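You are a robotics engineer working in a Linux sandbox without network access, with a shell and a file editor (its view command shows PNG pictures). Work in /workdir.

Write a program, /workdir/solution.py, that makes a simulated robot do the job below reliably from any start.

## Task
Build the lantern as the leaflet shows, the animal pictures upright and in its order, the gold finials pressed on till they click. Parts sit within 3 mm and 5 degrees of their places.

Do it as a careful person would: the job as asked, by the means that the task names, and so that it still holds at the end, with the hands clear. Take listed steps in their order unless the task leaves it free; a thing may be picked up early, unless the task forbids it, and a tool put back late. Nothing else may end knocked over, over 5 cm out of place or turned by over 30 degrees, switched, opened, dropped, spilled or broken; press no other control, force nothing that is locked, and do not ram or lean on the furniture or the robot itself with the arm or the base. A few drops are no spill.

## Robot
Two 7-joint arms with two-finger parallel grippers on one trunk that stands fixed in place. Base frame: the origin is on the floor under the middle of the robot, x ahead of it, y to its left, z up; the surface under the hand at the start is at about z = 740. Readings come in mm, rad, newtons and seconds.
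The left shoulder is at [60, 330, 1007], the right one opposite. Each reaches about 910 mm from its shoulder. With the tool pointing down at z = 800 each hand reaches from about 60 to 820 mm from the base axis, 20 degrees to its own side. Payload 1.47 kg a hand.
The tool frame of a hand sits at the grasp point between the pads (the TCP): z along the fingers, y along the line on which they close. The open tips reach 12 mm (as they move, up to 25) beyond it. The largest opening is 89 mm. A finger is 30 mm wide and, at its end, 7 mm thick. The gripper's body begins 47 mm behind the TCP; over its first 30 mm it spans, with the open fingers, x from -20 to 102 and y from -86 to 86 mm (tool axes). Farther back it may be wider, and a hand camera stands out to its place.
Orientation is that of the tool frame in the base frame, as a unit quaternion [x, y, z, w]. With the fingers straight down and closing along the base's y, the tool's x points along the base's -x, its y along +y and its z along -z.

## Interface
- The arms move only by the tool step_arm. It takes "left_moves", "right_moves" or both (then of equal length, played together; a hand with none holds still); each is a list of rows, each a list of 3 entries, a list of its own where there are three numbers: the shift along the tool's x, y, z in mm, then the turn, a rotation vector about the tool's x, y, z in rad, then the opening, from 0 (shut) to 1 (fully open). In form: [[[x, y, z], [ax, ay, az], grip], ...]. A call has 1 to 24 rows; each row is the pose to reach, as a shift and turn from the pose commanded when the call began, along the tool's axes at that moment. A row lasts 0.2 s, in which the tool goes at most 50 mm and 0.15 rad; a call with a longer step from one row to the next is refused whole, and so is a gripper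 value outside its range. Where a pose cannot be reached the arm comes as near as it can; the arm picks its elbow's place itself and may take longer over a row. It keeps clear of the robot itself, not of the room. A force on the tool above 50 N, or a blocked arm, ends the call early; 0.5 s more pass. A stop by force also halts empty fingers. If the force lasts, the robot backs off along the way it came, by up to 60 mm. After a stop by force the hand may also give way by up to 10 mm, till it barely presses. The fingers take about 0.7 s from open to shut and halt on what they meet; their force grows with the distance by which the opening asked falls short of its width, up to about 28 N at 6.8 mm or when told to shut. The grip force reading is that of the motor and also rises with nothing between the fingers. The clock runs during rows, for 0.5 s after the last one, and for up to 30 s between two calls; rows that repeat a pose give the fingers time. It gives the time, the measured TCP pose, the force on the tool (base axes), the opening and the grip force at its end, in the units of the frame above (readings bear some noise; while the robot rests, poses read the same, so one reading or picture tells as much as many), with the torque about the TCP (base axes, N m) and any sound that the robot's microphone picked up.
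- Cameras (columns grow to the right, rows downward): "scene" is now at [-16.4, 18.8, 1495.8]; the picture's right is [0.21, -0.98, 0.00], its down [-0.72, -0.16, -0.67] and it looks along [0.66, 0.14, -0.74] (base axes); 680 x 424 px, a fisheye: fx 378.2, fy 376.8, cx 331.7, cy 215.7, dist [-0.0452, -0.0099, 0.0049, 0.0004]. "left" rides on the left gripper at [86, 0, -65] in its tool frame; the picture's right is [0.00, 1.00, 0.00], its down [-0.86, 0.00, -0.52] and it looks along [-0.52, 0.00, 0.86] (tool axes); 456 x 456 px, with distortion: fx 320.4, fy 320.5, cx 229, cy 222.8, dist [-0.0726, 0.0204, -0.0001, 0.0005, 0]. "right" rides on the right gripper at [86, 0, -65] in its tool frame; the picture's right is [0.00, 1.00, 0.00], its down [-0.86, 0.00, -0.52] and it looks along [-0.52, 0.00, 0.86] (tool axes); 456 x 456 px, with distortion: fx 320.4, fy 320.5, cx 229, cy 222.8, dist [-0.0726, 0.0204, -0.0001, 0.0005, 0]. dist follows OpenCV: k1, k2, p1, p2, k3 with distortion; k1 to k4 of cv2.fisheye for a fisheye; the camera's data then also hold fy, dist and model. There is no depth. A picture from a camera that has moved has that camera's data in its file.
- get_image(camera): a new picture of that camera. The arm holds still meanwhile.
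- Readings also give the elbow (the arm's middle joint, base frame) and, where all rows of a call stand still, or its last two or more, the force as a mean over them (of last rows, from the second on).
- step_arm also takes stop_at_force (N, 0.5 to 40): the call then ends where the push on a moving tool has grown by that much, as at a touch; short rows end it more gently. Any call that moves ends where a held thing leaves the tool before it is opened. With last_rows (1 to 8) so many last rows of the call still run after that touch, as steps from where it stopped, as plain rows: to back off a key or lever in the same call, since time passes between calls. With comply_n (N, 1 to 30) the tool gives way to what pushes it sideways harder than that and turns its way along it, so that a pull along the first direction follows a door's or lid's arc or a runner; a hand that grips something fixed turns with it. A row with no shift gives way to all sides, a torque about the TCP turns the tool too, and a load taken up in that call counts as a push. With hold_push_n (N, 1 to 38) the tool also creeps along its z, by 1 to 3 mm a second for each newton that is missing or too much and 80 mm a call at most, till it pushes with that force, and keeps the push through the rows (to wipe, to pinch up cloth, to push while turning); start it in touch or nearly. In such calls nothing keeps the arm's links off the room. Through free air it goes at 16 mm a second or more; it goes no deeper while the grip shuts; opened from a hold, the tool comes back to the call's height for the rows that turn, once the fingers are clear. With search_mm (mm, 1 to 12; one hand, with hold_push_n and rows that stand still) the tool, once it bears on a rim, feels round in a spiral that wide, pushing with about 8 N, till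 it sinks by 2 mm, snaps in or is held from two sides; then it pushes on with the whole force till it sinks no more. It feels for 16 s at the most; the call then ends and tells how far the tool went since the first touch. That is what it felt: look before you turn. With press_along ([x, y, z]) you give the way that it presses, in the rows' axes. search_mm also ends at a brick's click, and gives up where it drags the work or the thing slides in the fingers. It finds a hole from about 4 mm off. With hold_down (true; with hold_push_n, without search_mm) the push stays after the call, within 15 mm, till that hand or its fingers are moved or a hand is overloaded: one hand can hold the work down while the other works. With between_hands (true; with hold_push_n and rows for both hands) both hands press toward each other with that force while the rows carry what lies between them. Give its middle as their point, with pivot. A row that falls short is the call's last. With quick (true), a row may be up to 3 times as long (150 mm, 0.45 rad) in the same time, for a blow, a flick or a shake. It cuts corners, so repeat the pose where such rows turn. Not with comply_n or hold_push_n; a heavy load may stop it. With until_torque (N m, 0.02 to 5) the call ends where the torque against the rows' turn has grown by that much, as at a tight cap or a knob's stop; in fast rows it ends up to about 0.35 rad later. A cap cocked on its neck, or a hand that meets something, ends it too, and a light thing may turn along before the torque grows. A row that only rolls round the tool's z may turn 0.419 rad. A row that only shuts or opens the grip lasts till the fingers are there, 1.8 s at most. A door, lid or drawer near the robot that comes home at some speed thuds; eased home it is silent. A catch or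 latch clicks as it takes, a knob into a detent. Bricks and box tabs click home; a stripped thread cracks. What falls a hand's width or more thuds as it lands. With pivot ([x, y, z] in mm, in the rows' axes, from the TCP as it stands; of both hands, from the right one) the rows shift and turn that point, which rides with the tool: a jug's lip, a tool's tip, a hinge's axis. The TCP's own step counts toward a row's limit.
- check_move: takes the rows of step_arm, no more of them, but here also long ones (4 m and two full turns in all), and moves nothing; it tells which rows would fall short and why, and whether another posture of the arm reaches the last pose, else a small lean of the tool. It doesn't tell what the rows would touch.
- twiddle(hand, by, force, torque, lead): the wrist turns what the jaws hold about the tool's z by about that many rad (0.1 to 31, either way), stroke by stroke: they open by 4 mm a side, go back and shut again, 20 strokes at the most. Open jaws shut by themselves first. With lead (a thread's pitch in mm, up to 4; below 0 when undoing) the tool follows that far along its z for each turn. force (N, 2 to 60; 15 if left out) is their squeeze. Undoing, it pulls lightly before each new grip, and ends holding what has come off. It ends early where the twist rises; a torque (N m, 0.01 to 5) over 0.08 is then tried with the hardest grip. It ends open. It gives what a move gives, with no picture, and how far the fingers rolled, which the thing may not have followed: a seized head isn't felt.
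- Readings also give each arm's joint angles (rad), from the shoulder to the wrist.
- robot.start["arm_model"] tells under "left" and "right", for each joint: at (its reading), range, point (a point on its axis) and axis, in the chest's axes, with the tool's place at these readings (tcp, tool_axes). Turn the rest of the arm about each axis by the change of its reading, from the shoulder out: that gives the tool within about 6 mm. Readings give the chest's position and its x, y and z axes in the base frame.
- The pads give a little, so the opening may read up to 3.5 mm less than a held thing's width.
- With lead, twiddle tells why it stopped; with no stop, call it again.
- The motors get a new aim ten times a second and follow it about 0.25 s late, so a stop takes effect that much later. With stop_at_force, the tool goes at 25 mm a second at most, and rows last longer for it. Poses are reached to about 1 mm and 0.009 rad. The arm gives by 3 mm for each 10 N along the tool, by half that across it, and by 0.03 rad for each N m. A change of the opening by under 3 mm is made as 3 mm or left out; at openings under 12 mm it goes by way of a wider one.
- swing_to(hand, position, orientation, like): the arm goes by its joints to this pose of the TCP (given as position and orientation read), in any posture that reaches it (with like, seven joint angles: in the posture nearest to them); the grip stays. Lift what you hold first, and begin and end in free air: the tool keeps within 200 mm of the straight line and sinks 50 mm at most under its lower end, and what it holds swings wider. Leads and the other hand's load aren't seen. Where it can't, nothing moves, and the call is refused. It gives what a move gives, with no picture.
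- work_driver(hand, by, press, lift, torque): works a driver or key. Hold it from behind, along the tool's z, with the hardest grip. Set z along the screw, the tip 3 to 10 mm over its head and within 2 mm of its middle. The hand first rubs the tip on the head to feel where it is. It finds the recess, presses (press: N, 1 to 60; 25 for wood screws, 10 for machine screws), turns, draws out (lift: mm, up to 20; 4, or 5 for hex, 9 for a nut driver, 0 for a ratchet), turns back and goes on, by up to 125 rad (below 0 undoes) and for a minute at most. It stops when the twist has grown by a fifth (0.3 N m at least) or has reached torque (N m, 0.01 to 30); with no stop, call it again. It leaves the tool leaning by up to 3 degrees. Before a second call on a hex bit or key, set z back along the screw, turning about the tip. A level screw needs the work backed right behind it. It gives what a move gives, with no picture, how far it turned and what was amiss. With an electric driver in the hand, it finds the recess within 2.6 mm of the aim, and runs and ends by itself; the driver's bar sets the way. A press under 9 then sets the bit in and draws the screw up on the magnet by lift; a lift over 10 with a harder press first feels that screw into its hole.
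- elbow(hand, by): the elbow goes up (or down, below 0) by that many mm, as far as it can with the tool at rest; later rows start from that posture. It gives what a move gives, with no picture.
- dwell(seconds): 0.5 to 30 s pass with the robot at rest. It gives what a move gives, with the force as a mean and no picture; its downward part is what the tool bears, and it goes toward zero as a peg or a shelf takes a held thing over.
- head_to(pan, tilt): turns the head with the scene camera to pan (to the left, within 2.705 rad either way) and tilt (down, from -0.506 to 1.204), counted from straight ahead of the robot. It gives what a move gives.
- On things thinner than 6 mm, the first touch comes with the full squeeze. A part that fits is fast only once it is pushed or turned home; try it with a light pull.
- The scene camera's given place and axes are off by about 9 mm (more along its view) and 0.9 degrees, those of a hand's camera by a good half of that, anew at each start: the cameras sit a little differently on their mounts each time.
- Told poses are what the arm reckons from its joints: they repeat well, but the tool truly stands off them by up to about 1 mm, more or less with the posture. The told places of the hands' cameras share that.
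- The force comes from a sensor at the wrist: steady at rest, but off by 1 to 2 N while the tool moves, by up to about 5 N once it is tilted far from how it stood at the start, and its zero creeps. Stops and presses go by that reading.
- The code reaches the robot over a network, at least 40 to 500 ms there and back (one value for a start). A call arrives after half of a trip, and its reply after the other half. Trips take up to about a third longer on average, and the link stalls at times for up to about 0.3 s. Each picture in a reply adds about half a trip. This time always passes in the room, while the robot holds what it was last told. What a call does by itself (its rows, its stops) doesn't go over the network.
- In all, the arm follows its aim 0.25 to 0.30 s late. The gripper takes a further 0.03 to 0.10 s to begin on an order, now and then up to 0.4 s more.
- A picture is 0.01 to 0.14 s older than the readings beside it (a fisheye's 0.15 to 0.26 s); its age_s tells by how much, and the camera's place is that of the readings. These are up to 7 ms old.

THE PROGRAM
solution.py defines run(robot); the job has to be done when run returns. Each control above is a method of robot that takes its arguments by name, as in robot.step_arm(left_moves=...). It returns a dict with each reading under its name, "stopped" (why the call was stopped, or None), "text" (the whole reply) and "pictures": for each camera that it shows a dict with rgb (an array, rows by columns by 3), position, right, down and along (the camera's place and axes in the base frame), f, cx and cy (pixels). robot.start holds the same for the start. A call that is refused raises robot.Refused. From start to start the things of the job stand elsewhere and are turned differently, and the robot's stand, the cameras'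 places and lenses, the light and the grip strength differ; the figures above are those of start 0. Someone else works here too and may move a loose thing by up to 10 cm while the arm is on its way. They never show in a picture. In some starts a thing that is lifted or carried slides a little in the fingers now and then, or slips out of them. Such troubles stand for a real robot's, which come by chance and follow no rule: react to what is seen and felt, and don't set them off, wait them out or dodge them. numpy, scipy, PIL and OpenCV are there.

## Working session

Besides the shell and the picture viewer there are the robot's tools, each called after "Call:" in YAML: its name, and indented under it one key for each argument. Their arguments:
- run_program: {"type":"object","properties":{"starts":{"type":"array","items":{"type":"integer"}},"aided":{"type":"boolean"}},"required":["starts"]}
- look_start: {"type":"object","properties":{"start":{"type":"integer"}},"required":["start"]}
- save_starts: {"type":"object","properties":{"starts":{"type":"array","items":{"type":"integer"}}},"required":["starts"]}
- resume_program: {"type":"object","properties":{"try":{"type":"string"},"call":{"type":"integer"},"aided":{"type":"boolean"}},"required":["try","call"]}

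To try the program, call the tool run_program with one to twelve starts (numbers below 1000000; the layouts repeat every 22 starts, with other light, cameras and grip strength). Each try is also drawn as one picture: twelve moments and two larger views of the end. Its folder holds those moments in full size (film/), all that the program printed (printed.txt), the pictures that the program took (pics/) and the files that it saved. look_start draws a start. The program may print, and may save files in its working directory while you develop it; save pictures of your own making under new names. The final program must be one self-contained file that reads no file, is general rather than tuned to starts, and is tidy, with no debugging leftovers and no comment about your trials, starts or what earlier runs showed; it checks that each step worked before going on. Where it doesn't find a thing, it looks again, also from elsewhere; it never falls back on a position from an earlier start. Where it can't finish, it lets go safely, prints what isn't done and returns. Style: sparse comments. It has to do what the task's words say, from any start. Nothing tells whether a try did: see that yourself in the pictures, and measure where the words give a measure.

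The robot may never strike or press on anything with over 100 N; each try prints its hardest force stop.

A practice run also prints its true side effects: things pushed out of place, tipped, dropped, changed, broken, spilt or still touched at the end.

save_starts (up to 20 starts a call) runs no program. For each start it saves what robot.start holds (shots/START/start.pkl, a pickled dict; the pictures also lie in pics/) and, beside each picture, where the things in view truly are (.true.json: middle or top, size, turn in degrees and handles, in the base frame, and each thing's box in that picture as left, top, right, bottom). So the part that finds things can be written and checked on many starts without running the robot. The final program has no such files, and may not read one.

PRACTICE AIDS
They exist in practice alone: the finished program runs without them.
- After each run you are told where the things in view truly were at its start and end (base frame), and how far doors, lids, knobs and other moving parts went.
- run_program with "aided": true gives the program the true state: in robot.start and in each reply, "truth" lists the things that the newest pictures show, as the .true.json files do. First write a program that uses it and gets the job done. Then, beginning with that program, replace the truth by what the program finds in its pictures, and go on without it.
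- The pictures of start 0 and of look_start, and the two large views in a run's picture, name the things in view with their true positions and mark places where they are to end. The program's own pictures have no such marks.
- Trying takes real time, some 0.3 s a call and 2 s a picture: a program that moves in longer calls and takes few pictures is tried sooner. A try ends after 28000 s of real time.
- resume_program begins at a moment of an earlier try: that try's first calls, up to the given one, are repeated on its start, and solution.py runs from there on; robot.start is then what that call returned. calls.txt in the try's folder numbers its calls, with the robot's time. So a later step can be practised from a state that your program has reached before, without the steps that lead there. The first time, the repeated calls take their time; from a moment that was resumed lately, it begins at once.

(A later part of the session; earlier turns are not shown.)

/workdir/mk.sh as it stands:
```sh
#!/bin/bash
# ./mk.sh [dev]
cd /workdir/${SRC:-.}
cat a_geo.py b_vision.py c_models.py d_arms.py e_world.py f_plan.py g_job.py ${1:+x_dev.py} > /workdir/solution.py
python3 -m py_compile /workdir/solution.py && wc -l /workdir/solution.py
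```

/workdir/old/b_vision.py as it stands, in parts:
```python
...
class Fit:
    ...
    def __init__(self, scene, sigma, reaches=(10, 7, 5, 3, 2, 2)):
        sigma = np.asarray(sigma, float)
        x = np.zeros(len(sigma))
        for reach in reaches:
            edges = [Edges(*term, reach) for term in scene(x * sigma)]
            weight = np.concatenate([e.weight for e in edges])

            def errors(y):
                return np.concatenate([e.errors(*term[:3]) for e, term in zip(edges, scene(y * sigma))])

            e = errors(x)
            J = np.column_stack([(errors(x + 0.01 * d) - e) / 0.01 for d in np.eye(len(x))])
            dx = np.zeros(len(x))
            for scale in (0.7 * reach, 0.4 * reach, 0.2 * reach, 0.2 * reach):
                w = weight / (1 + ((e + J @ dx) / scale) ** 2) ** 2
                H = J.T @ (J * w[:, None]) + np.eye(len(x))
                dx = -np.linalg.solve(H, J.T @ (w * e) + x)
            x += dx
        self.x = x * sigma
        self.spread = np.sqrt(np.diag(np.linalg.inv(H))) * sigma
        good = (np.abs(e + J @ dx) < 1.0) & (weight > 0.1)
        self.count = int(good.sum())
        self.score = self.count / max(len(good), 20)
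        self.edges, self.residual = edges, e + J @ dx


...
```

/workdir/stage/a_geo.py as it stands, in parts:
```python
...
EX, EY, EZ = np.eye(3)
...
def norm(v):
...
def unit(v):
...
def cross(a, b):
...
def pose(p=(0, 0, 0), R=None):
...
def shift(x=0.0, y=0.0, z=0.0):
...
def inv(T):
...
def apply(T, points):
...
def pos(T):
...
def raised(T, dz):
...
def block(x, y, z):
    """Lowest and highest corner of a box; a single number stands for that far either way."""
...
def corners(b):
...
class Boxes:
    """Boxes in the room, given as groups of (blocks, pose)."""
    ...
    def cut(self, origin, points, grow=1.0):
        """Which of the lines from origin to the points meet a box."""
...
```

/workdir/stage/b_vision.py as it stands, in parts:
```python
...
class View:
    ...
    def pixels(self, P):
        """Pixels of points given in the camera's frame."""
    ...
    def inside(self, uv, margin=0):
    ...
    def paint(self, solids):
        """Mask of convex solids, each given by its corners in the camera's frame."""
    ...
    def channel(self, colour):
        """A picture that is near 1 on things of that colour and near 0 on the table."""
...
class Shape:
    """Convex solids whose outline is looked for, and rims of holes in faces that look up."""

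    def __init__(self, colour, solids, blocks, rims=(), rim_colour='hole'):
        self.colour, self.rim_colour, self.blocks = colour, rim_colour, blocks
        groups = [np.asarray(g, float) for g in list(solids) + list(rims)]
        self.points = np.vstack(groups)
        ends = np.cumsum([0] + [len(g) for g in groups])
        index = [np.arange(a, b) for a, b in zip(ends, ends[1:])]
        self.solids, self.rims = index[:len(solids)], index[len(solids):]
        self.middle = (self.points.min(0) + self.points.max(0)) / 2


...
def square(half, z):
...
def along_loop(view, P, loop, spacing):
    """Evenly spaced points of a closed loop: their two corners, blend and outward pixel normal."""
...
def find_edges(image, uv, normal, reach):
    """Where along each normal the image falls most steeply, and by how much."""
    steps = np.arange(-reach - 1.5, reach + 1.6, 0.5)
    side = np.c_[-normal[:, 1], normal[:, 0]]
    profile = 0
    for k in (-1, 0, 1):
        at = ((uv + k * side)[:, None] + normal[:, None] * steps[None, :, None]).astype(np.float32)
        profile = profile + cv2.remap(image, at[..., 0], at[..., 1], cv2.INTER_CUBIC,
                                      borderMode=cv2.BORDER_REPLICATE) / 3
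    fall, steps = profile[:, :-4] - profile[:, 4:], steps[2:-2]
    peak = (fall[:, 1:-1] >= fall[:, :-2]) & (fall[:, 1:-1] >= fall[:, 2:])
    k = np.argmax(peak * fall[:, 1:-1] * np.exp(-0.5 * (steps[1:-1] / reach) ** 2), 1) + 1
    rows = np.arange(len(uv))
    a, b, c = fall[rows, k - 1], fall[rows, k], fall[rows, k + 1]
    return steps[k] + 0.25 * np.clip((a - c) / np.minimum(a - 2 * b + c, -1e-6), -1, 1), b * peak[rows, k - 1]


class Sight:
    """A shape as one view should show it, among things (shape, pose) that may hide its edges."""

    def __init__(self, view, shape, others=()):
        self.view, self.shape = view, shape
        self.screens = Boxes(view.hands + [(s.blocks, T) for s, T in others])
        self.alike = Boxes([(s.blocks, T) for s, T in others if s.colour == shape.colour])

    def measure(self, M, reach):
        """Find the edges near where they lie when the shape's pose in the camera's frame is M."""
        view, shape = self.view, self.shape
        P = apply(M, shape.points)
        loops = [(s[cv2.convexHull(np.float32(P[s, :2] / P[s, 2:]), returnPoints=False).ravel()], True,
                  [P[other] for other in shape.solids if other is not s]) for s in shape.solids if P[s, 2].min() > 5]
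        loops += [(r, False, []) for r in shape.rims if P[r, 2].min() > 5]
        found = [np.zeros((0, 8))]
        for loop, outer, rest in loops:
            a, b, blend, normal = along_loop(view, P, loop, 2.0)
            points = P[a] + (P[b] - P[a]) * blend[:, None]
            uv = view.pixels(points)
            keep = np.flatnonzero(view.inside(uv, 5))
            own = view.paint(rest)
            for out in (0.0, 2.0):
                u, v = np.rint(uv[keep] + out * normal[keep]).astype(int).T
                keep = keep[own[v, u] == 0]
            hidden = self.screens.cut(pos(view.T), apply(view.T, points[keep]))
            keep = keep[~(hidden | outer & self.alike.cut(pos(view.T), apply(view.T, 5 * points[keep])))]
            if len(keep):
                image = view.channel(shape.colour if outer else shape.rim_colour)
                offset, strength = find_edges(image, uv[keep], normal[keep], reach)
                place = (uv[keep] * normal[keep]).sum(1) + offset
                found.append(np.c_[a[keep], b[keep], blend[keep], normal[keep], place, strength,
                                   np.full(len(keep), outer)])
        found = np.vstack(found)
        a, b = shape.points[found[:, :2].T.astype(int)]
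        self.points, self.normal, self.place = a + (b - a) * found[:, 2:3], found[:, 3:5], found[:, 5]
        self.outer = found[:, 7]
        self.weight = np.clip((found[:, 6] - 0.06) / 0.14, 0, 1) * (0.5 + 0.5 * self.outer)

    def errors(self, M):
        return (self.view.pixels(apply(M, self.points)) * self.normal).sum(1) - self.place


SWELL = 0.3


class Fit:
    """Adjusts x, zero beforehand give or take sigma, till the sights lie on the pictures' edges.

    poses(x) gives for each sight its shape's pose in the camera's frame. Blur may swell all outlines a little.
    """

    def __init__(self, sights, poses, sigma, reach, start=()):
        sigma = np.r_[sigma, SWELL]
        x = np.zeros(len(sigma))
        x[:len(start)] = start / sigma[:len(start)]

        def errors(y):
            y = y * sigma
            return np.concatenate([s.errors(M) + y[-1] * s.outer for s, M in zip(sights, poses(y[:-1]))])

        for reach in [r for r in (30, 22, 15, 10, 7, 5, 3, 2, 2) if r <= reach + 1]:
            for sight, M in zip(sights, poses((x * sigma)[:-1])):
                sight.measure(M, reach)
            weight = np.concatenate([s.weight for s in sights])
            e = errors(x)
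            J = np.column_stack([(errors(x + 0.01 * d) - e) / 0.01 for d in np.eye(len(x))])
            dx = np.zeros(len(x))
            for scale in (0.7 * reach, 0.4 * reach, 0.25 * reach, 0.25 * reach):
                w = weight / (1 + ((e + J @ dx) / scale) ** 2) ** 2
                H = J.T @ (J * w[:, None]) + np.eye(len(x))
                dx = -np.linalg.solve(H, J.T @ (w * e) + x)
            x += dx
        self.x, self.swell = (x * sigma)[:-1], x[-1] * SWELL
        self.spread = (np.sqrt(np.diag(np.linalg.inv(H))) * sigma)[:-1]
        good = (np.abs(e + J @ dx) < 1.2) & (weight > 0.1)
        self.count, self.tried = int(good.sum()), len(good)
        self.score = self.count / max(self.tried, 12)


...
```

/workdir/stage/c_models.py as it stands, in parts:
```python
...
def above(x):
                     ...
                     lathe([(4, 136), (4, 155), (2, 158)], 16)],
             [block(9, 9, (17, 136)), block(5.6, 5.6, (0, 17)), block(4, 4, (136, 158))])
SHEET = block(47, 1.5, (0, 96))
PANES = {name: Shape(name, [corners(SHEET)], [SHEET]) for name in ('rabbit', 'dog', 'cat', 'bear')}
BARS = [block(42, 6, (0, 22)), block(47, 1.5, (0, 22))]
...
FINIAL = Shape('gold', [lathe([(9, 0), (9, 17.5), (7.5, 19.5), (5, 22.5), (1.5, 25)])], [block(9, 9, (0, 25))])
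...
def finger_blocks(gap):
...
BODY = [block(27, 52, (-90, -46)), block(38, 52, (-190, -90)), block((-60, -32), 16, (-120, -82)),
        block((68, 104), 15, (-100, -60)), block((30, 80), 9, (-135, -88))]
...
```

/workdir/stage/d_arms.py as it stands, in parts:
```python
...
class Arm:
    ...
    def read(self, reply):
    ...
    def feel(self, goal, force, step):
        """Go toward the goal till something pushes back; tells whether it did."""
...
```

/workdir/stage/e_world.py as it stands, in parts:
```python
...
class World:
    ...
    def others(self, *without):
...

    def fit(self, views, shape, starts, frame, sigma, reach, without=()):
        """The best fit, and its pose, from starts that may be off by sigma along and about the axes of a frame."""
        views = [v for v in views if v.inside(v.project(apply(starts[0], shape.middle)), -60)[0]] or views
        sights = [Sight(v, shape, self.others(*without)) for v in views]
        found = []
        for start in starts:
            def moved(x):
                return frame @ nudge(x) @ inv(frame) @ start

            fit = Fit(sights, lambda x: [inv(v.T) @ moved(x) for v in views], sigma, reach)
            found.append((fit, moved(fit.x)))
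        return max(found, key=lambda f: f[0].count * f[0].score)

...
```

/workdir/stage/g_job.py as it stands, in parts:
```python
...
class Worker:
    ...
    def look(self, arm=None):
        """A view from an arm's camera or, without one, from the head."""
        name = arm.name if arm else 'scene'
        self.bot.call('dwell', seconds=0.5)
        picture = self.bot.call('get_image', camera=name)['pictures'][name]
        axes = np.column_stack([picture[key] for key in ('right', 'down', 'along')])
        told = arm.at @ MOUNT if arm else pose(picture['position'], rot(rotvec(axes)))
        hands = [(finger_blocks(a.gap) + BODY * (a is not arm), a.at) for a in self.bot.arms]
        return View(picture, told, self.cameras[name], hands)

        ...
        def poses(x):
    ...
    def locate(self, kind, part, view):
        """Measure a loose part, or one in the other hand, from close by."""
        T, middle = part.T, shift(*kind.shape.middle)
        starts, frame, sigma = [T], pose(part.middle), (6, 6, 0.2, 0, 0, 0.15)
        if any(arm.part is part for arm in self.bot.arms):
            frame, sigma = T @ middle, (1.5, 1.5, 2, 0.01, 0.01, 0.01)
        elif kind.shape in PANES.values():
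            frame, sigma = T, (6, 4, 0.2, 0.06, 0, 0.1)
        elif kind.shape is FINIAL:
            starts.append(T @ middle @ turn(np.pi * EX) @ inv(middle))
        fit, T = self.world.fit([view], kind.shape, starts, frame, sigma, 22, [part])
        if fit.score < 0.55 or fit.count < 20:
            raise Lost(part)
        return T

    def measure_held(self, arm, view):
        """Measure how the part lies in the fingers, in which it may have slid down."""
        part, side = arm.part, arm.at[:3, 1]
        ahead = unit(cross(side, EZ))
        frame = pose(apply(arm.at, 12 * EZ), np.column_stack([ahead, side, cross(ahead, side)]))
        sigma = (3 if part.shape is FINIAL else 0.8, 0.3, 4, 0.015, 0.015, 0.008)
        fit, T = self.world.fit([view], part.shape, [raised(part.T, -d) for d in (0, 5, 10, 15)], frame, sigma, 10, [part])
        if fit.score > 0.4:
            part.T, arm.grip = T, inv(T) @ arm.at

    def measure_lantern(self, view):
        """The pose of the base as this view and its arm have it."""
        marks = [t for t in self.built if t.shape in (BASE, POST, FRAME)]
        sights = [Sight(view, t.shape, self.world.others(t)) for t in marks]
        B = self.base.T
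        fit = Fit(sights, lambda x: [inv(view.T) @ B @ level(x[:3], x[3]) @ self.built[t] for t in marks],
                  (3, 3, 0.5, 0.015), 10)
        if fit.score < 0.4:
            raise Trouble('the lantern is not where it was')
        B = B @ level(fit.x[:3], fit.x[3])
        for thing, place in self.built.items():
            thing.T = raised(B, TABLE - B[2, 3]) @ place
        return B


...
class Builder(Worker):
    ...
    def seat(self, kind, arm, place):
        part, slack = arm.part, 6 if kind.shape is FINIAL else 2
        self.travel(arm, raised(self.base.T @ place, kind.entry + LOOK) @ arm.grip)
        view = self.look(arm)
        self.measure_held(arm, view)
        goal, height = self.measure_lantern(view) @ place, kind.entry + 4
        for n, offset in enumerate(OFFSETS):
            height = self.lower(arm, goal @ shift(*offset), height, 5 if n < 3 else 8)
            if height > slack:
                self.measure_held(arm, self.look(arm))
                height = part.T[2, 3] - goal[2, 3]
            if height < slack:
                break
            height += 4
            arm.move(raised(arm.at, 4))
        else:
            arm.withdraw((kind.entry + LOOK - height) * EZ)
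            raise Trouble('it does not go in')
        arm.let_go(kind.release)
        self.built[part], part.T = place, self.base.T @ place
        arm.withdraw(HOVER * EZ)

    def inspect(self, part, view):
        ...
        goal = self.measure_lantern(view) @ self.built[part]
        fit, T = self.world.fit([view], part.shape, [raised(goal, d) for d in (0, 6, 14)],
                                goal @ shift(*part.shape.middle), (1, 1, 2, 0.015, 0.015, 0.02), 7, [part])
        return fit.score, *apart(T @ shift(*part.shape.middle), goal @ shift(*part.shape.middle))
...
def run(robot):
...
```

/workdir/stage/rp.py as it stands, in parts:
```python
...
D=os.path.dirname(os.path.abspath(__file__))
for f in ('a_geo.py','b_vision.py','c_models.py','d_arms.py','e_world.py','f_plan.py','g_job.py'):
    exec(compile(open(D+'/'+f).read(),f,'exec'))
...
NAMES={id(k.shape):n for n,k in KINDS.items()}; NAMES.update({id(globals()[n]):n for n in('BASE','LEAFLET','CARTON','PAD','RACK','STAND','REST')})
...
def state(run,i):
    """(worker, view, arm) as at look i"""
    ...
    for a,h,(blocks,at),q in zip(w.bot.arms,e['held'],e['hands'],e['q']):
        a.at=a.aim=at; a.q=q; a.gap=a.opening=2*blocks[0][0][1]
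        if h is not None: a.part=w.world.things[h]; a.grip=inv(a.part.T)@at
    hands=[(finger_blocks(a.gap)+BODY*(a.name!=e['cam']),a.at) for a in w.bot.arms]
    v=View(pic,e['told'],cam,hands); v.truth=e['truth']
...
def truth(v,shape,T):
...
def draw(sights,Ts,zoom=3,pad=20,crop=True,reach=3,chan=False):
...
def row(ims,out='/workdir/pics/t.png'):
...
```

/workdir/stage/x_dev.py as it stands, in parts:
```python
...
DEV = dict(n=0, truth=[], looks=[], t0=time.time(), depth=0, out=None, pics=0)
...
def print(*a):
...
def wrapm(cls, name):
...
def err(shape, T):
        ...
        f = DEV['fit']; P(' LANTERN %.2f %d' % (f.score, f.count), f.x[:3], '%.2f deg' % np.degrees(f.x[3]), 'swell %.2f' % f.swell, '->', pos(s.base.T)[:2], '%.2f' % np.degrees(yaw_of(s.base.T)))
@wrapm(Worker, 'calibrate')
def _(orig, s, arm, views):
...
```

View /workdir/pics/t.png

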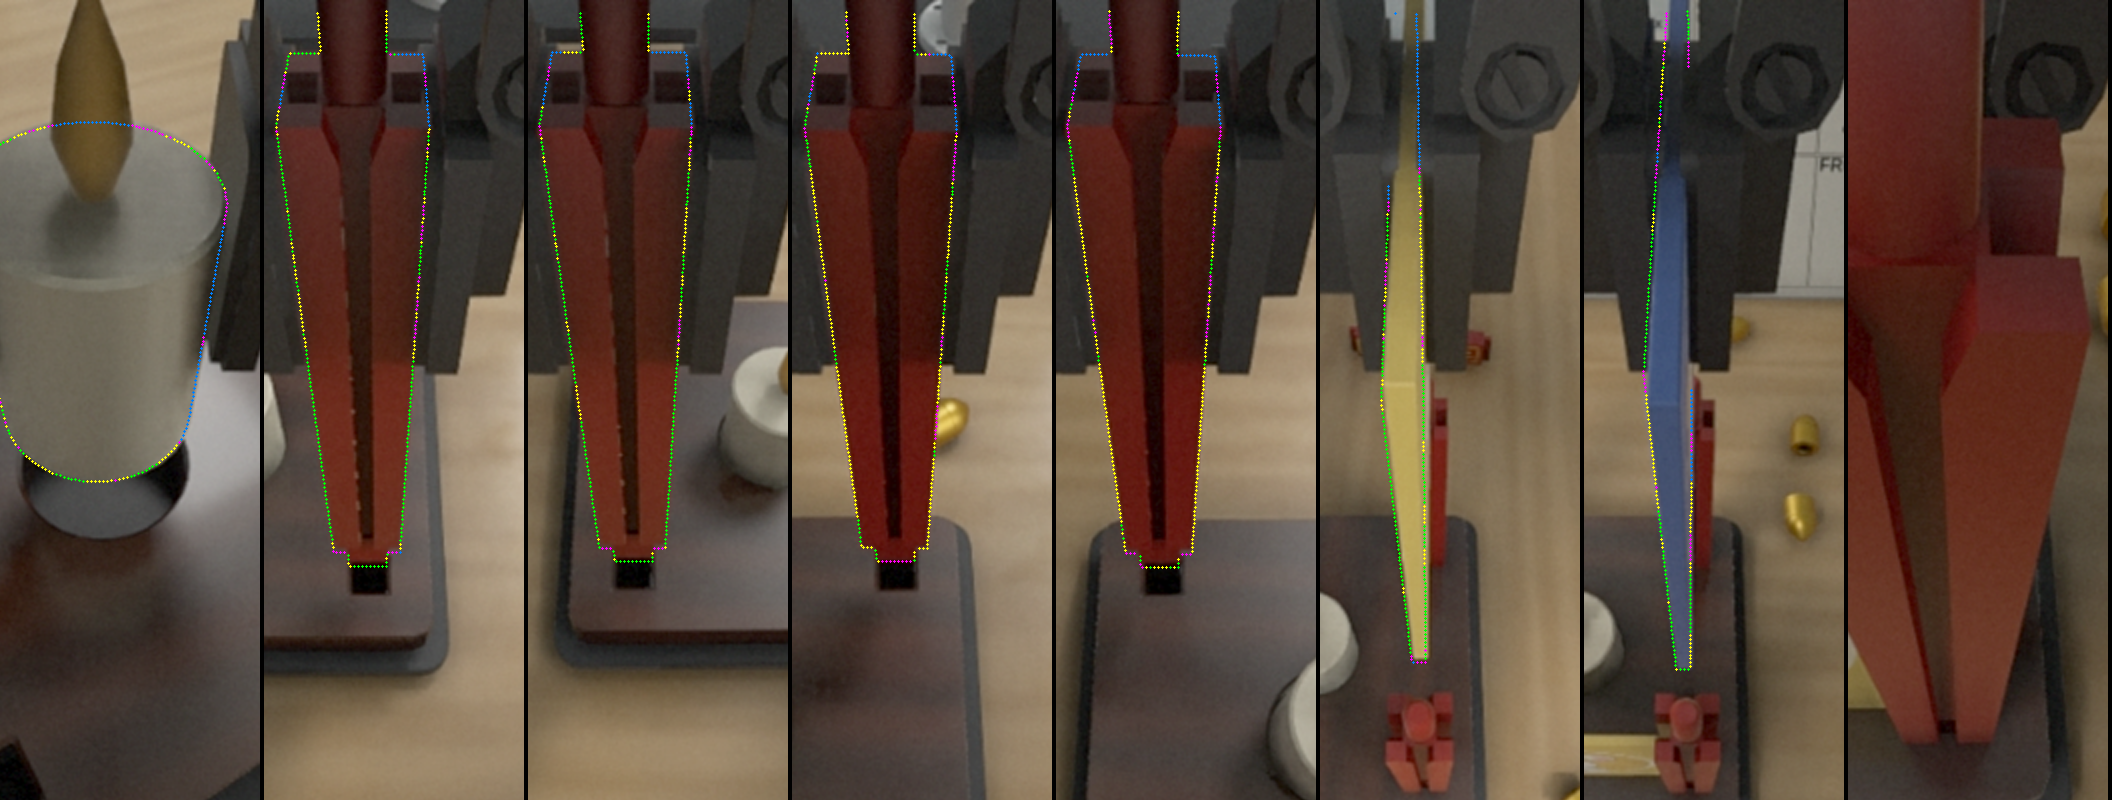

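```bash
cd /workdir/stage && python3 - <<'EOF'
def sub(f,a,b):
    s=open(f).read(); assert s.count(a)==1,(f,a,s.count(a)); open(f,'w').write(s.replace(a,b))
sub('b_vision.py','''    """Convex solids whose outline is looked for, and rims of holes in faces that look up."""

    def __init__(self, colour, solids, blocks, rims=(), rim_colour='hole'):
        self.colour, self.rim_colour, self.blocks = colour, rim_colour, blocks
        groups = [np.asarray(g, float) for g in list(solids) + list(rims)]
''','''    """Convex solids whose outline is looked for, with the rims of holes in them and the creases round their tops."""

    def __init__(self, colour, solids, blocks, rims=(), creases=()):
        self.colour, self.blocks = colour, blocks
        groups = [np.asarray(g, float) for g in (*solids, *rims, *creases)]
''')
sub('b_vision.py',"""        self.solids, self.rims = index[:len(solids)], index[len(solids):]
""","""        self.solids, marks = index[:len(solids)], index[len(solids):]
        self.rims, self.creases = marks[:len(rims)], marks[len(rims):]
""")
sub('b_vision.py',"""    fall, steps = profile[:, :-4] - profile[:, 4:], steps[2:-2]
""","""    fall, steps = profile[:, :-4] - profile[:, 4:], steps[2:-2]
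    if fall.ndim == 3:
        fall = 2 * np.linalg.norm(fall, axis=2)
""")
s=open('b_vision.py').read()
a=s.index('class Sight:'); b=s.index('    def errors(self, M):')
s=s[:a]+'''class Sight:
    """A shape as one view should show it, among things (shape, pose) that may hide its edges.

    From close by the creases count too, and a long edge counts no more than a short one.
    """

    def __init__(self, view, shape, others=(), close=False):
        self.view, self.shape, self.close = view, shape, close
        self.screens = Boxes(view.hands + [(s.blocks, T) for s, T in others])
        self.alike = Boxes([(s.blocks, T) for s, T in others if s.colour == shape.colour])

    def loops(self, P):
        """Each loop of corners with its sort and the picture in which it shows."""
        view, shape = self.view, self.shape
        for sort, loops, image in (('outline', shape.solids, view.channel(shape.colour)),
                                   ('rim', shape.rims, view.channel('hole')),
                                   ('crease', shape.creases * self.close, view.tones)):
            for loop in loops:
                if P[loop, 2].min() > 5:
                    yield sort, loop, image

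    def measure(self, M, reach):
        """Find the edges near where they lie when the shape's pose in the camera's frame is M."""
        view, shape = self.view, self.shape
        P = apply(M, shape.points)
        found = [np.zeros((0, 8))]
        for sort, loop, image in self.loops(P):
            outer, rest = sort == 'outline', [P[s] for s in shape.solids if s is not loop]
            if outer:
                loop = loop[cv2.convexHull(np.float32(P[loop, :2] / P[loop, 2:]), returnPoints=False).ravel()]
            a, b, blend, normal = along_loop(view, P, loop, 2.0)
            points = P[a] + (P[b] - P[a]) * blend[:, None]
            uv = view.pixels(points)
            keep = np.flatnonzero(view.inside(uv, 5))
            if sort != 'rim':
                own = view.paint(rest if outer else rest[:1])
                for out in (0.0, 2.0 if outer else 4.0):
                    u, v = np.rint(uv[keep] + out * normal[keep]).astype(int).T
                    keep = keep[own[v, u] != outer]
            hidden = self.screens.cut(pos(view.T), apply(view.T, points[keep]))
            keep = keep[~(hidden | outer & self.alike.cut(pos(view.T), apply(view.T, 5 * points[keep])))]
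            if len(keep):
                offset, strength = find_edges(image, uv[keep], normal[keep], reach)
                place = (uv[keep] * normal[keep]).sum(1) + offset
                found.append(np.c_[a[keep], b[keep], blend[keep], normal[keep], place, strength,
                                   np.full(len(keep), outer)])
        found = np.vstack(found)
        first, second = found[:, :2].T.astype(int)
        a, b = shape.points[first], shape.points[second]
        self.points, self.normal, self.place = a + (b - a) * found[:, 2:3], found[:, 3:5], found[:, 5]
        self.outer = found[:, 7]
        self.share = np.minimum(1, 8 / np.bincount(first)[first]) if self.close else np.ones(len(found))
        self.weight = np.clip((found[:, 6] - 0.06) / 0.14, 0, 1) * (0.5 + 0.5 * self.outer)

'''+s[b:]
open('b_vision.py','w').write(s)
sub('b_vision.py',"""            weight = np.concatenate([s.weight for s in sights])
""","""            weight, share = np.hstack([(s.weight, s.share) for s in sights])
""")
sub('b_vision.py',"w = weight / (1","w = weight * share / (1")
sub('b_vision.py',"""        self.count, self.tried = int(good.sum()), len(good)
        self.score = self.count / max(self.tried, 12)
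""","""        self.count = int(good.sum())
        self.score = good @ share / max(share.sum(), 12)
""")
sub('c_models.py',"block(4, 4, (136, 158))])","block(4, 4, (136, 158))],\n             creases=[square(9, 136)])")
sub('c_models.py',"""PANES = {name: Shape(name, [corners(SHEET)], [SHEET]) for name""","""PANES = {name: Shape(name, [corners(SHEET)], [SHEET], creases=[square(1, 96) * (47, 1.5, 1)])
         for name""")
sub('e_world.py',"sigma, reach, without=()):\n        \"\"\"The best","sigma, reach, without=(), close=False):\n        \"\"\"The best")
sub('e_world.py',"self.others(*without)) for v","self.others(*without), close) for v")
sub('e_world.py',"key=lambda f: f[0].count * f[0].score","key=lambda f: f[0].score")
EOF
cat > t1.py <<'EOF'
from rp import *
ims=[]
for i in (19,22,25,28,33,38,41):
    w,v,a=state('022',i); p=a.part
    v.hands=[(finger_blocks(a.gap+2.8),a.at)]
    side=a.at[:3,1]; ahead=unit(cross(side,EZ)); frame=pose(apply(a.at,12*EZ),np.column_stack([ahead,side,cross(ahead,side)]))
    print(i,NAMES[id(p.shape)],truth(v,p.shape,p.T)['centre'],p.middle)
    for d,sz in ((0,4),(-5,4),(5,4),(10,4)):
        f,T=w.world.fit([v],p.shape,[raised(p.T,-d)],frame,(1,0.4,sz,0.01,0.004,0.008),10,[p],True)
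        print('   ',d,sz,'%.2f %d'%(f.score,f.count),apply(T,p.shape.middle)-p.middle,np.degrees(f.x[3:]),'%.2f'%f.swell)
        if d==0: ims.append(draw([Sight(v,p.shape,w.world.others(p),True)],[T],zoom=2,crop=False)[:700,330:590])
row(ims)
EOF
python3 t1.py
```

```text
19 candle [542.0, 199.0, 831.0] [540.1 199.7 817. ]
    0 4 0.61 104 [ 1.1 -0.7  1.6] [-0.1  0.  -0. ] 0.12
    -5 4 0.61 105 [ 1.1 -0.7  1.6] [-0.2  0.  -0. ] 0.10
    5 4 0.33 54 [-1.4  0.9 -4.1] [-0.  -0.1 -0. ] -0.14
    10 4 0.16 27 [-0.6 -0.  -8.6] [ 0.2 -0.  -0. ] -0.06
22 post [592.0, 252.0, 872.0] [591.7 252.4 872.1]
    0 4 0.61 252 [-0.  -0.   0.2] [0.2 0.1 0. ] -0.12
    -5 4 0.42 204 [0.2 0.1 3.4] [ 0.3  0.1 -0. ] -0.06
    5 4 0.69 275 [-0.7 -0.  -5.8] [ 0.1 -0.   0. ] -0.17
    10 4 0.64 273 [ -0.8   0.  -10.6] [ 0. -0. -0.] -0.20
25 post [592.0, 148.0, 872.0] [592.  148.1 872. ]
    0 4 0.52 214 [0.1 0.1 0.1] [-0.   0.1  0. ] -0.06
    -5 4 0.44 189 [0.7 0.  3.8] [-0.3  0.1  0. ] 0.05
    5 4 0.71 260 [ 0.2  0.1 -3.3] [-0.1  0.1 -0. ] -0.10
    10 4 0.70 268 [ -1.8   0.  -11.3] [-0.1 -0.2 -0.1] -0.23
28 post [489.0, 252.0, 872.0] [488.8 252.6 872. ]
    0 4 0.63 218 [-0.2  0.1  0. ] [0.3 0.  0. ] -0.10
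    -5 4 0.33 133 [ 0.6 -0.2  3.7] [ 0.   0.1 -0. ] 0.05
    5 4 0.70 263 [-0.9 -0.  -6.2] [0.2 0.  0. ] -0.28
    10 4 0.67 280 [ -1.5  -0.1 -11.3] [ 0.2 -0.  -0.1] -0.33
33 post [488.0, 148.0, 872.0] [488.3 148.  871.7]
    0 4 0.68 272 [-1.1 -0.1 -2.1] [ 0.2 -0.   0. ] -0.27
    -5 4 0.43 130 [ 1.1 -0.1  4.6] [-0.   0.1 -0. ] 0.08
    5 4 0.66 265 [-1.1 -0.1 -5.6] [ 0.2 -0.  -0. ] -0.31
    10 4 0.68 279 [ -1.3  -0.1 -10.1] [ 0.1 -0.  -0. ] -0.35
38 rabbit [487.0, 198.0, 982.0] [487.1 199.2 982. ]
    0 4 0.63 168 [ 0.2 -1.1  2.3] [ 0.3 -0.1 -0. ] -0.10
    -5 4 0.59 167 [ 0.1 -0.5  3. ] [ 0.3 -0.1  0. ] -0.10
    5 4 0.61 169 [ 0.2 -1.2  2.1] [ 0.3 -0.  -0. ] -0.08
    10 4 0.35 146 [ 0.2 -0.6 -4.2] [0.2 0.  0.1] -0.07
41 dog [540.0, 148.0, 982.0] [539.8 147.9 981.8]
    0 4 0.73 200 [0.2 0.2 0.5] [0.2 0.  0.3] -0.09
    -5 4 0.63 203 [-0.8  0.2  6.1] [0.2 0.1 0.4] -0.03
    5 4 0.74 247 [ 0.9  0.3 -3.3] [ 0.1 -0.1  0.2] -0.11
    10 4 0.73 248 [ 1.1  0.3 -3.8] [ 0.1 -0.   0.2] -0.09
```

View /workdir/pics/t.png

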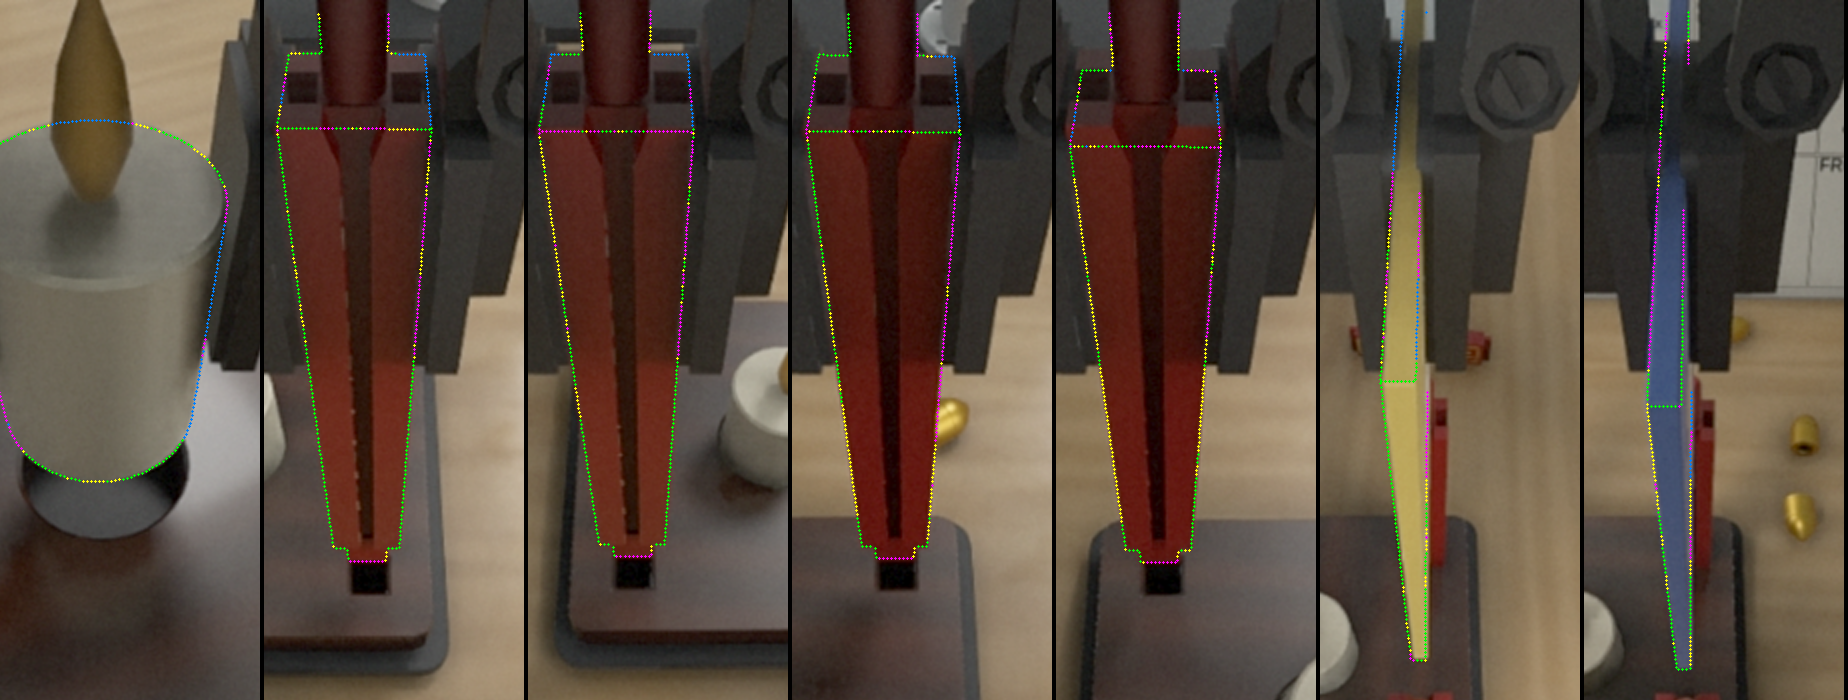

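```bash
cd /workdir/stage && python3 - <<'EOF'
def sub(f,a,b):
    s=open(f).read(); assert s.count(a)==1,(f,a,s.count(a)); open(f,'w').write(s.replace(a,b))
sub('b_vision.py',"""        return (self.view.pixels(apply(M, self.points)) * self.normal).sum(1) - self.place
""","""        return (self.view.pixels(apply(M, self.points)) * self.normal).sum(1) - self.place

    def evidence(self, M, shifts):
        \"\"\"For each shift of the pose M, how plainly the edges that run across the picture then show.\"\"\"
        self.measure(M, 2)
        weight = self.share * self.normal[:, 1] ** 2
        if not len(weight):
            return np.zeros(len(shifts))
        P = apply(M, self.points) + shifts[:, None]
        uv = self.view.pixels(P.reshape(-1, 3)).reshape(len(shifts), -1, 2)

        def fall(image):
            a, b = (cv2.remap(image, np.float32(uv + k * self.normal), None, cv2.INTER_LINEAR) for k in (-1, 1))
            return a - b

        step, colour = np.linalg.norm(fall(self.view.tones), axis=2), above(fall(self.view.channel(self.shape.colour)))
        shown = step / (step + 0.15) * (1 - self.outer / 2) + colour / (colour + 0.3) * self.outer / 2
        return (shown * self.view.inside(uv, 2)) @ weight
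""")
sub('b_vision.py',"""        sigma = np.r_[sigma, SWELL]
        x = np.zeros(len(sigma))
""","""        n, shapes = len(sigma), list(dict.fromkeys(s.shape for s in sights))
        sigma = np.r_[sigma, np.full(len(shapes), 0.3)]
        x = np.zeros(len(sigma))
""")
sub('b_vision.py',"""[s.errors(M) + y[-1] * s.outer for s, M in zip(sights, poses(y[:-1]))])""","""[s.errors(M) + y[n + shapes.index(s.shape)] * s.outer
                                   for s, M in zip(sights, poses(y[:n]))])""")
sub('b_vision.py',"poses((x * sigma)[:-1])):","poses((x * sigma)[:n])):")
sub('b_vision.py',"""        self.x, self.swell = (x * sigma)[:-1], x[-1] * SWELL
        self.spread = (np.sqrt(np.diag(np.linalg.inv(H))) * sigma)[:-1]
""","""        self.x, self.swell = (x * sigma)[:n], (x * sigma)[n]
        self.spread = (np.sqrt(np.diag(np.linalg.inv(H))) * sigma)[:n]
""")
sub('b_vision.py',"SWELL = 0.3\n\n\n","")
sub('b_vision.py',"Blur may swell all outlines a little.","Blur may swell its outline a little.")
EOF
cat > t1.py <<'EOF'
from rp import *
ims=[]
for i in (19,22,25,28,33,38,41):
    w,v,a=state('022',i); p=a.part
    v.hands=[(finger_blocks(a.gap+2.8),a.at)]
    side=a.at[:3,1]; ahead=unit(cross(side,EZ))
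    xs,ss=np.arange(-3,3.01,0.25),np.arange(-12,22,0.25)
    X,S=np.meshgrid(xs,ss); sh=X.reshape(-1,1)*ahead-S.reshape(-1,1)*EZ
    E=Sight(v,p.shape,w.world.others(p),True).evidence(inv(v.T)@p.T,sh@v.T[:3,:3]).reshape(X.shape)
    C=E-0.4*X**2; k=np.unravel_index(C.argmax(),C.shape)
    far=np.abs(S-S[k])>3
    print(i,NAMES[id(p.shape)],'x %.2f s %.2f  E %.1f  rival %.1f at %.1f median %.1f'%(X[k],S[k],C[k],C[far].max(),S[far][C[far].argmax()],np.median(E)))
    ims.append(cv2.resize(cv2.applyColorMap(np.uint8(255*(E-E.min())/np.ptp(E)),cv2.COLORMAP_JET),None,fx=4,fy=3,interpolation=0))
row(ims)
EOF
python3 t1.py
```

```text
19 candle x -1.50 s -2.00  E 47.6  rival 30.8 at 1.2 median 11.7
22 post x 0.00 s 2.25  E 17.0  rival 16.8 at -1.0 median 6.7
25 post x -1.25 s -1.00  E 15.9  rival 15.9 at 2.2 median 6.8
28 post x -0.50 s -0.50  E 18.6  rival 17.9 at 2.8 median 7.9
33 post x 0.25 s 1.75  E 17.6  rival 17.2 at -1.5 median 7.6
38 rabbit x 1.00 s -2.25  E 5.0  rival 3.4 at -11.5 median 1.1
41 dog x 0.00 s -0.75  E 6.0  rival 4.3 at -6.8 median 1.9
```

View /workdir/pics/t.png

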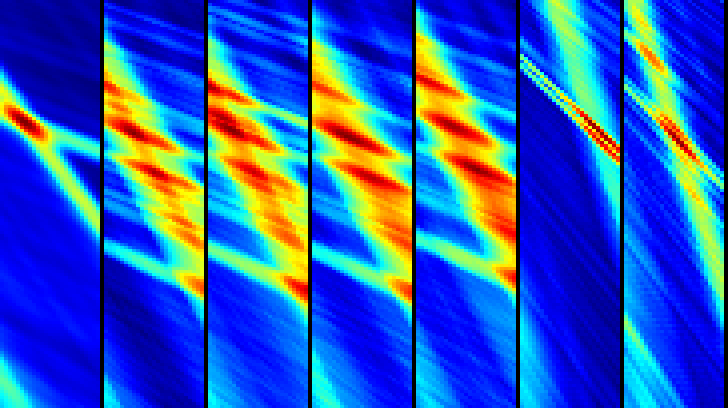

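```bash
cd /workdir/stage && python3 - <<'EOF'
def sub(f,a,b):
    s=open(f).read(); assert s.count(a)==1,(f,a,s.count(a)); open(f,'w').write(s.replace(a,b))
sub('b_vision.py',"""        step, colour = np.linalg.norm(fall(self.view.tones), axis=2), above(fall(self.view.channel(self.shape.colour)))
        shown = step / (step + 0.15) * (1 - self.outer / 2) + colour / (colour + 0.3) * self.outer / 2
""","""        step = np.linalg.norm(fall(self.view.tones), axis=2)
        colour = above(fall(self.view.channel(self.shape.colour)) * (2 * self.outer - 1))
        step, colour = step / (step + 0.15), colour / (colour + 0.3)
        shown = np.where(self.outer, colour * (0.5 + step), step + colour)
""")
s=open('g_job.py').read()
a=s.index('    def measure_held('); b=s.index('    def measure_lantern(')
s=s[:a]+'''    def measure_held(self, arm, view):
        """Measure how the part lies in the fingers, in which it may have slid down."""
        part, side = arm.part, arm.at[:3, 1]
        ahead, doubt = unit(cross(side, EZ)), 3 if part.shape is FINIAL else 0.8
        along, down = np.mgrid[-4 * doubt:4 * doubt:0.25, -4:22:0.25].reshape(2, -1, 1)
        shifts = along * ahead - down * EZ
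        shown = Sight(view, part.shape, self.world.others(part), True).evidence(inv(view.T) @ part.T,
                                                                                shifts @ view.T[:3, :3])
        unlikely = 0.02 * (along / doubt) ** 2 + 0.03 * np.minimum(down, 2) ** 2
        T = shift(*shifts[np.argmax(shown / max(shown.max(), 4) - unlikely.ravel())]) @ part.T
        frame = pose(apply(arm.at, 12 * EZ), np.column_stack([ahead, side, cross(ahead, side)]))
        fit, T = self.world.fit([view], part.shape, [T], frame, (0.2, 0.4, 0.3, 0.015, 0.003, 0.008), 3, [part], True)
        if fit.score > 0.3:
            part.T, arm.grip = T, inv(T) @ arm.at

'''+s[b:]
open('g_job.py','w').write(s)
sub('g_job.py',"finger_blocks(a.gap) + BODY","finger_blocks(a.gap + 2.8 * bool(a.part)) + BODY")
sub('g_job.py',"frame, sigma, 22, [part])","frame, sigma, 22, [part], True)")
sub('g_job.py',"fit.score < 0.55 or","fit.score < 0.45 or")
sub('g_job.py',"part, slack = arm.part, 6 if kind.shape is FINIAL else 2","part, slack = arm.part, min(kind.entry / 2, 12)")
sub('g_job.py',"""            if height < slack:
                break
""","""            if height < slack:
                if height > 2:
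                    arm.feel(raised(arm.at, -height - 10), 10, 2.5)
                break
""")
sub('g_job.py',"0.015, 0.015, 0.02), 7, [part])","0.015, 0.015, 0.02), 7, [part], True)")
sub('rp.py',"a.gap=a.opening=2*blocks[0][0][1]","a.gap=a.opening=2*blocks[0][0][1]-2.8*(h is not None and int(run[:3])>22)")
sub('rp.py',"finger_blocks(a.gap)+","finger_blocks(a.gap+2.8*bool(a.part))+")
sub('x_dev.py',"@wrapm(Worker, 'calibrate')","""@wrapm(Worker, 'measure_held')
def _(orig, s, arm, view):
    m = arm.part.middle; T = arm.part.T; DEV['depth'] += 1; orig(s, arm, view); DEV['depth'] -= 1; f = DEV['fit']
    P(' HELD', NAMES[id(arm.part.shape)], '%.2f %d' % (f.score, f.count), 'moved', arm.part.middle - m, 'deg', np.degrees(f.x[3:]), err(arm.part.shape, arm.part.T), 'was', err(arm.part.shape, T))
@wrapm(Worker, 'calibrate')""")
EOF
cat > t1.py <<'EOF'
from rp import *
for i in (19,22,25,28,33,38,41):
    out=[]
    for d in (0,3,7,11):
        w,v,a=state('022',i); p=a.part; m=p.middle; p.T=raised(p.T,d); w.measure_held(a,v); out.append(p.middle-m)
    print(i,NAMES[id(p.shape)],truth(v,p.shape,p.T)['centre']-m,*out)
EOF
python3 t1.py; cd ..; SRC=stage ./mk.sh dev; ps aux | grep -c "t_plan\|t_world"
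```

```text
19 candle [ 1.9 -0.7 14. ] [ 1.  -0.6  1.6] [ 1.3 -0.7  1.7] [ 1.3 -0.7  1.7] [ 1.3 -0.7  1.7]
22 post [ 0.3 -0.4 -0.1] [ 1.1 -0.   1. ] [ 1.1 -0.   1. ] [ 1.1 -0.   1. ] [1.5 0.  1.3]
25 post [ 0.  -0.1  0. ] [1.4 0.1 1. ] [ 2.  -0.   1.7] [1.7 0.  1.5] [1.7 0.  1.5]
28 post [ 0.2 -0.6  0. ] [ 0.4 -0.1  0.5] [ 0.4 -0.1  0.5] [ 0.6 -0.1  0.7] [ 0.6 -0.1  0.7]
33 post [-0.3 -0.   0.3] [ 0.2 -0.1  1.1] [ 0.9 -0.1  1.7] [ 0.9 -0.1  1.7] [ 0.9 -0.1  1.7]
38 rabbit [-0.1 -1.2  0. ] [ 0.2 -1.8  0.5] [ 0.2 -1.8  0.5] [ 0.2 -1.8  0.5] [ 0.2 -1.8  0.5]
41 dog [0.2 0.1 0.2] [0.3 0.3 0.3] [0.3 0.3 0.3] [0.3 0.3 0.3] [0.3 0.3 0.3]
1624 /workdir/solution.py
1
```

Call:
run_program:
  starts: [0,101,103]
  aided: true

```text
start 0: the program ran to its end; ended at 685 s after 421 calls; force stops 0; side effects: ln rail3 is still touched; picture: runs/023_start0/film.png
truly, at the start (base frame, mm): electric candle middle [666.0, 199.0, 778.0], turned 113.0 degrees; grooved post middle [693.0, 441.0, 828.0], turned -85.0 degrees; grooved post middle [698.0, 391.0, 828.0], turned -85.0 degrees; grooved post middle [702.0, 341.0, 828.0], turned -85.0 degrees; grooved post middle [707.0, 292.0, 828.0], turned -85.0 degrees; rabbit pane middle [625.0, 685.0, 794.0], turned -79.0 degrees; fret rail middle [475.0, -93.0, 751.0], turned 3.0 degrees; dog pane middle [648.0, 567.0, 794.0], turned -79.0 degrees; fret rail middle [477.0, -202.0, 751.0], turned 171.0 degrees; cat pane middle [605.0, -45.0, 794.0], turned -93.0 degrees; fret rail middle [617.0, -308.0, 751.0], turned 125.0 degrees; bear pane middle [599.0, -165.0, 794.0], turned -93.0 degrees; fret rail middle [493.0, -8.0, 751.0], turned 175.0 degrees; top frame middle [483.0, 436.0, 761.0], turned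 -99.0 degrees; lantern roof middle [396.0, 673.0, 770.0], turned 4.0 degrees; gold finial middle [413.0, 271.0, 749.0], turned -57.0 degrees
truly, at the end (base frame, mm): electric candle middle [540.0, 200.0, 788.0], turned 83.0 degrees; grooved post middle [488.0, 148.0, 830.0], turned 180.0 degrees; grooved post middle [488.0, 252.0, 830.0], turned -180.0 degrees; grooved post middle [592.0, 148.0, 830.0], turned 180.0 degrees; grooved post middle [592.0, 252.0, 830.0], turned 180.0 degrees; rabbit pane middle [488.0, 200.0, 816.0], turned -90.0 degrees; fret rail middle [489.0, 200.0, 887.0], turned 89.0 degrees; dog pane middle [541.0, 148.0, 816.0], turned 0.0 degrees; fret rail middle [477.0, -202.0, 751.0], turned 171.0 degrees; cat pane middle [592.0, 199.0, 816.0], turned 90.0 degrees; fret rail middle [617.0, -308.0, 751.0], turned 125.0 degrees; bear pane middle [541.0, 252.0, 816.0], turned 0.0 degrees; fret rail middle [532.0, 151.0, 959.0], turned 0.0 degrees; top frame middle [483.0, 436.0, 761.0], turned -99.0 degrees; lantern roof middle [396.0, 673.0, 770.0], turned 4.0 degrees; gold finial middle [620.0, 87.0, 749.0], turned 1.0 degrees
rail: it does not go in
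not finished: it does not go in

start 101: the program ran to its end; ended at 860 s after 441 calls; force stops 0; side effects: ln rail0 is still touched; picture: runs/023_start101/film.png
truly, at the start (base frame, mm): electric candle middle [726.0, 206.0, 778.0], turned 18.0 degrees; grooved post middle [725.0, 425.0, 828.0], turned -108.0 degrees; grooved post middle [710.0, 378.0, 828.0], turned -108.0 degrees; grooved post middle [694.0, 330.0, 828.0], turned -108.0 degrees; grooved post middle [679.0, 283.0, 828.0], turned -108.0 degrees; rabbit pane middle [636.0, 665.0, 794.0], turned -114.0 degrees; fret rail middle [482.0, -6.0, 751.0], turned 16.0 degrees; dog pane middle [588.0, 555.0, 794.0], turned -114.0 degrees; fret rail middle [742.0, 104.0, 751.0], turned -89.0 degrees; cat pane middle [663.0, -50.0, 794.0], turned -90.0 degrees; fret rail middle [420.0, -107.0, 751.0], turned 11.0 degrees; bear pane middle [663.0, -170.0, 794.0], turned -90.0 degrees; fret rail middle [591.0, 13.0, 751.0], turned -108.0 degrees; top frame middle [434.0, 387.0, 761.0], turned -99.0 degrees; lantern roof middle [396.0, 533.0, 770.0], turned -165.0 degrees; gold finial middle [369.0, 254.0, 749.0], turned -49.0 degrees
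truly, at the end (base frame, mm): electric candle middle [540.0, 199.0, 788.0], turned 17.0 degrees; grooved post middle [488.0, 148.0, 830.0], turned -180.0 degrees; grooved post middle [488.0, 252.0, 830.0], turned -180.0 degrees; grooved post middle [592.0, 148.0, 830.0], turned 180.0 degrees; grooved post middle [592.0, 252.0, 830.0], turned -180.0 degrees; rabbit pane middle [488.0, 199.0, 816.0], turned -90.0 degrees; fret rail middle [588.0, 193.0, 957.0], turned -89.0 degrees; dog pane middle [539.0, 148.0, 816.0], turned 0.0 degrees; fret rail middle [742.0, 104.0, 751.0], turned -89.0 degrees; cat pane middle [592.0, 199.0, 816.0], turned -90.0 degrees; fret rail middle [539.0, 147.0, 875.0], turned 180.0 degrees; bear pane middle [541.0, 251.0, 816.0], turned 180.0 degrees; fret rail middle [488.0, 200.0, 875.0], turned -91.0 degrees; top frame middle [434.0, 387.0, 761.0], turned -99.0 degrees; lantern roof middle [396.0, 533.0, 770.0], turned -165.0 degrees; gold finial middle [369.0, 254.0, 749.0], turned -49.0 degrees
rail: it does not go in
not finished: it does not go in

start 103: the program ran to its end; ended at 793 s after 474 calls; force stops 0; side effects: ln finial1 is still touched; picture: runs/023_start103/film.png
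truly, at the start (base frame, mm): electric candle middle [649.0, -290.0, 778.0], turned -116.0 degrees; grooved post middle [730.0, 309.0, 828.0], turned -92.0 degrees; grooved post middle [729.0, 259.0, 828.0], turned -92.0 degrees; grooved post middle [727.0, 209.0, 828.0], turned -92.0 degrees; grooved post middle [726.0, 159.0, 828.0], turned -92.0 degrees; rabbit pane middle [677.0, 559.0, 794.0], turned -83.0 degrees; fret rail middle [787.0, -174.0, 751.0], turned -86.0 degrees; dog pane middle [691.0, 439.0, 794.0], turned -83.0 degrees; fret rail middle [523.0, -125.0, 751.0], turned -115.0 degrees; cat pane middle [727.0, -128.0, 794.0], turned -89.0 degrees; fret rail middle [426.0, 50.0, 751.0], turned -135.0 degrees; bear pane middle [729.0, -248.0, 794.0], turned -89.0 degrees; fret rail middle [584.0, -211.0, 751.0], turned -90.0 degrees; top frame middle [469.0, 276.0, 761.0], turned -87.0 degrees; lantern roof middle [563.0, 433.0, 770.0], turned -103.0 degrees; gold finial middle [620.0, -346.0, 749.0], turned -161.0 degrees
truly, at the end (base frame, mm): electric candle middle [590.0, 101.0, 788.0], turned 128.0 degrees; grooved post middle [538.0, 152.0, 830.0], turned 180.0 degrees; grooved post middle [642.0, 48.0, 830.0], turned 180.0 degrees; grooved post middle [642.0, 152.0, 830.0], turned 180.0 degrees; grooved post middle [538.0, 48.0, 830.0], turned 0.0 degrees; rabbit pane middle [538.0, 101.0, 816.0], turned -90.0 degrees; fret rail middle [643.0, 100.0, 875.0], turned -90.0 degrees; fret rail middle [538.0, 101.0, 875.0], turned -90.0 degrees; cat pane middle [642.0, 101.0, 816.0], turned -90.0 degrees; fret rail middle [590.0, 48.0, 875.0], turned 0.0 degrees; bear pane middle [591.0, 152.0, 816.0], turned -180.0 degrees; fret rail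 middle [591.0, 152.0, 875.0], turned 180.0 degrees; top frame middle [590.0, 101.0, 892.0], turned 180.0 degrees; lantern roof middle [563.0, 433.0, 770.0], turned -103.0 degrees; gold finial middle [570.0, 251.0, 823.0], turned -54.0 degrees; gold finial middle [701.0, 4.0, 749.0], turned -84.0 degrees
rail: the fingers met something on their way down
rail: the fingers met something on their way down
finial: no free way for the right arm
not finished: no free way for the right arm
```

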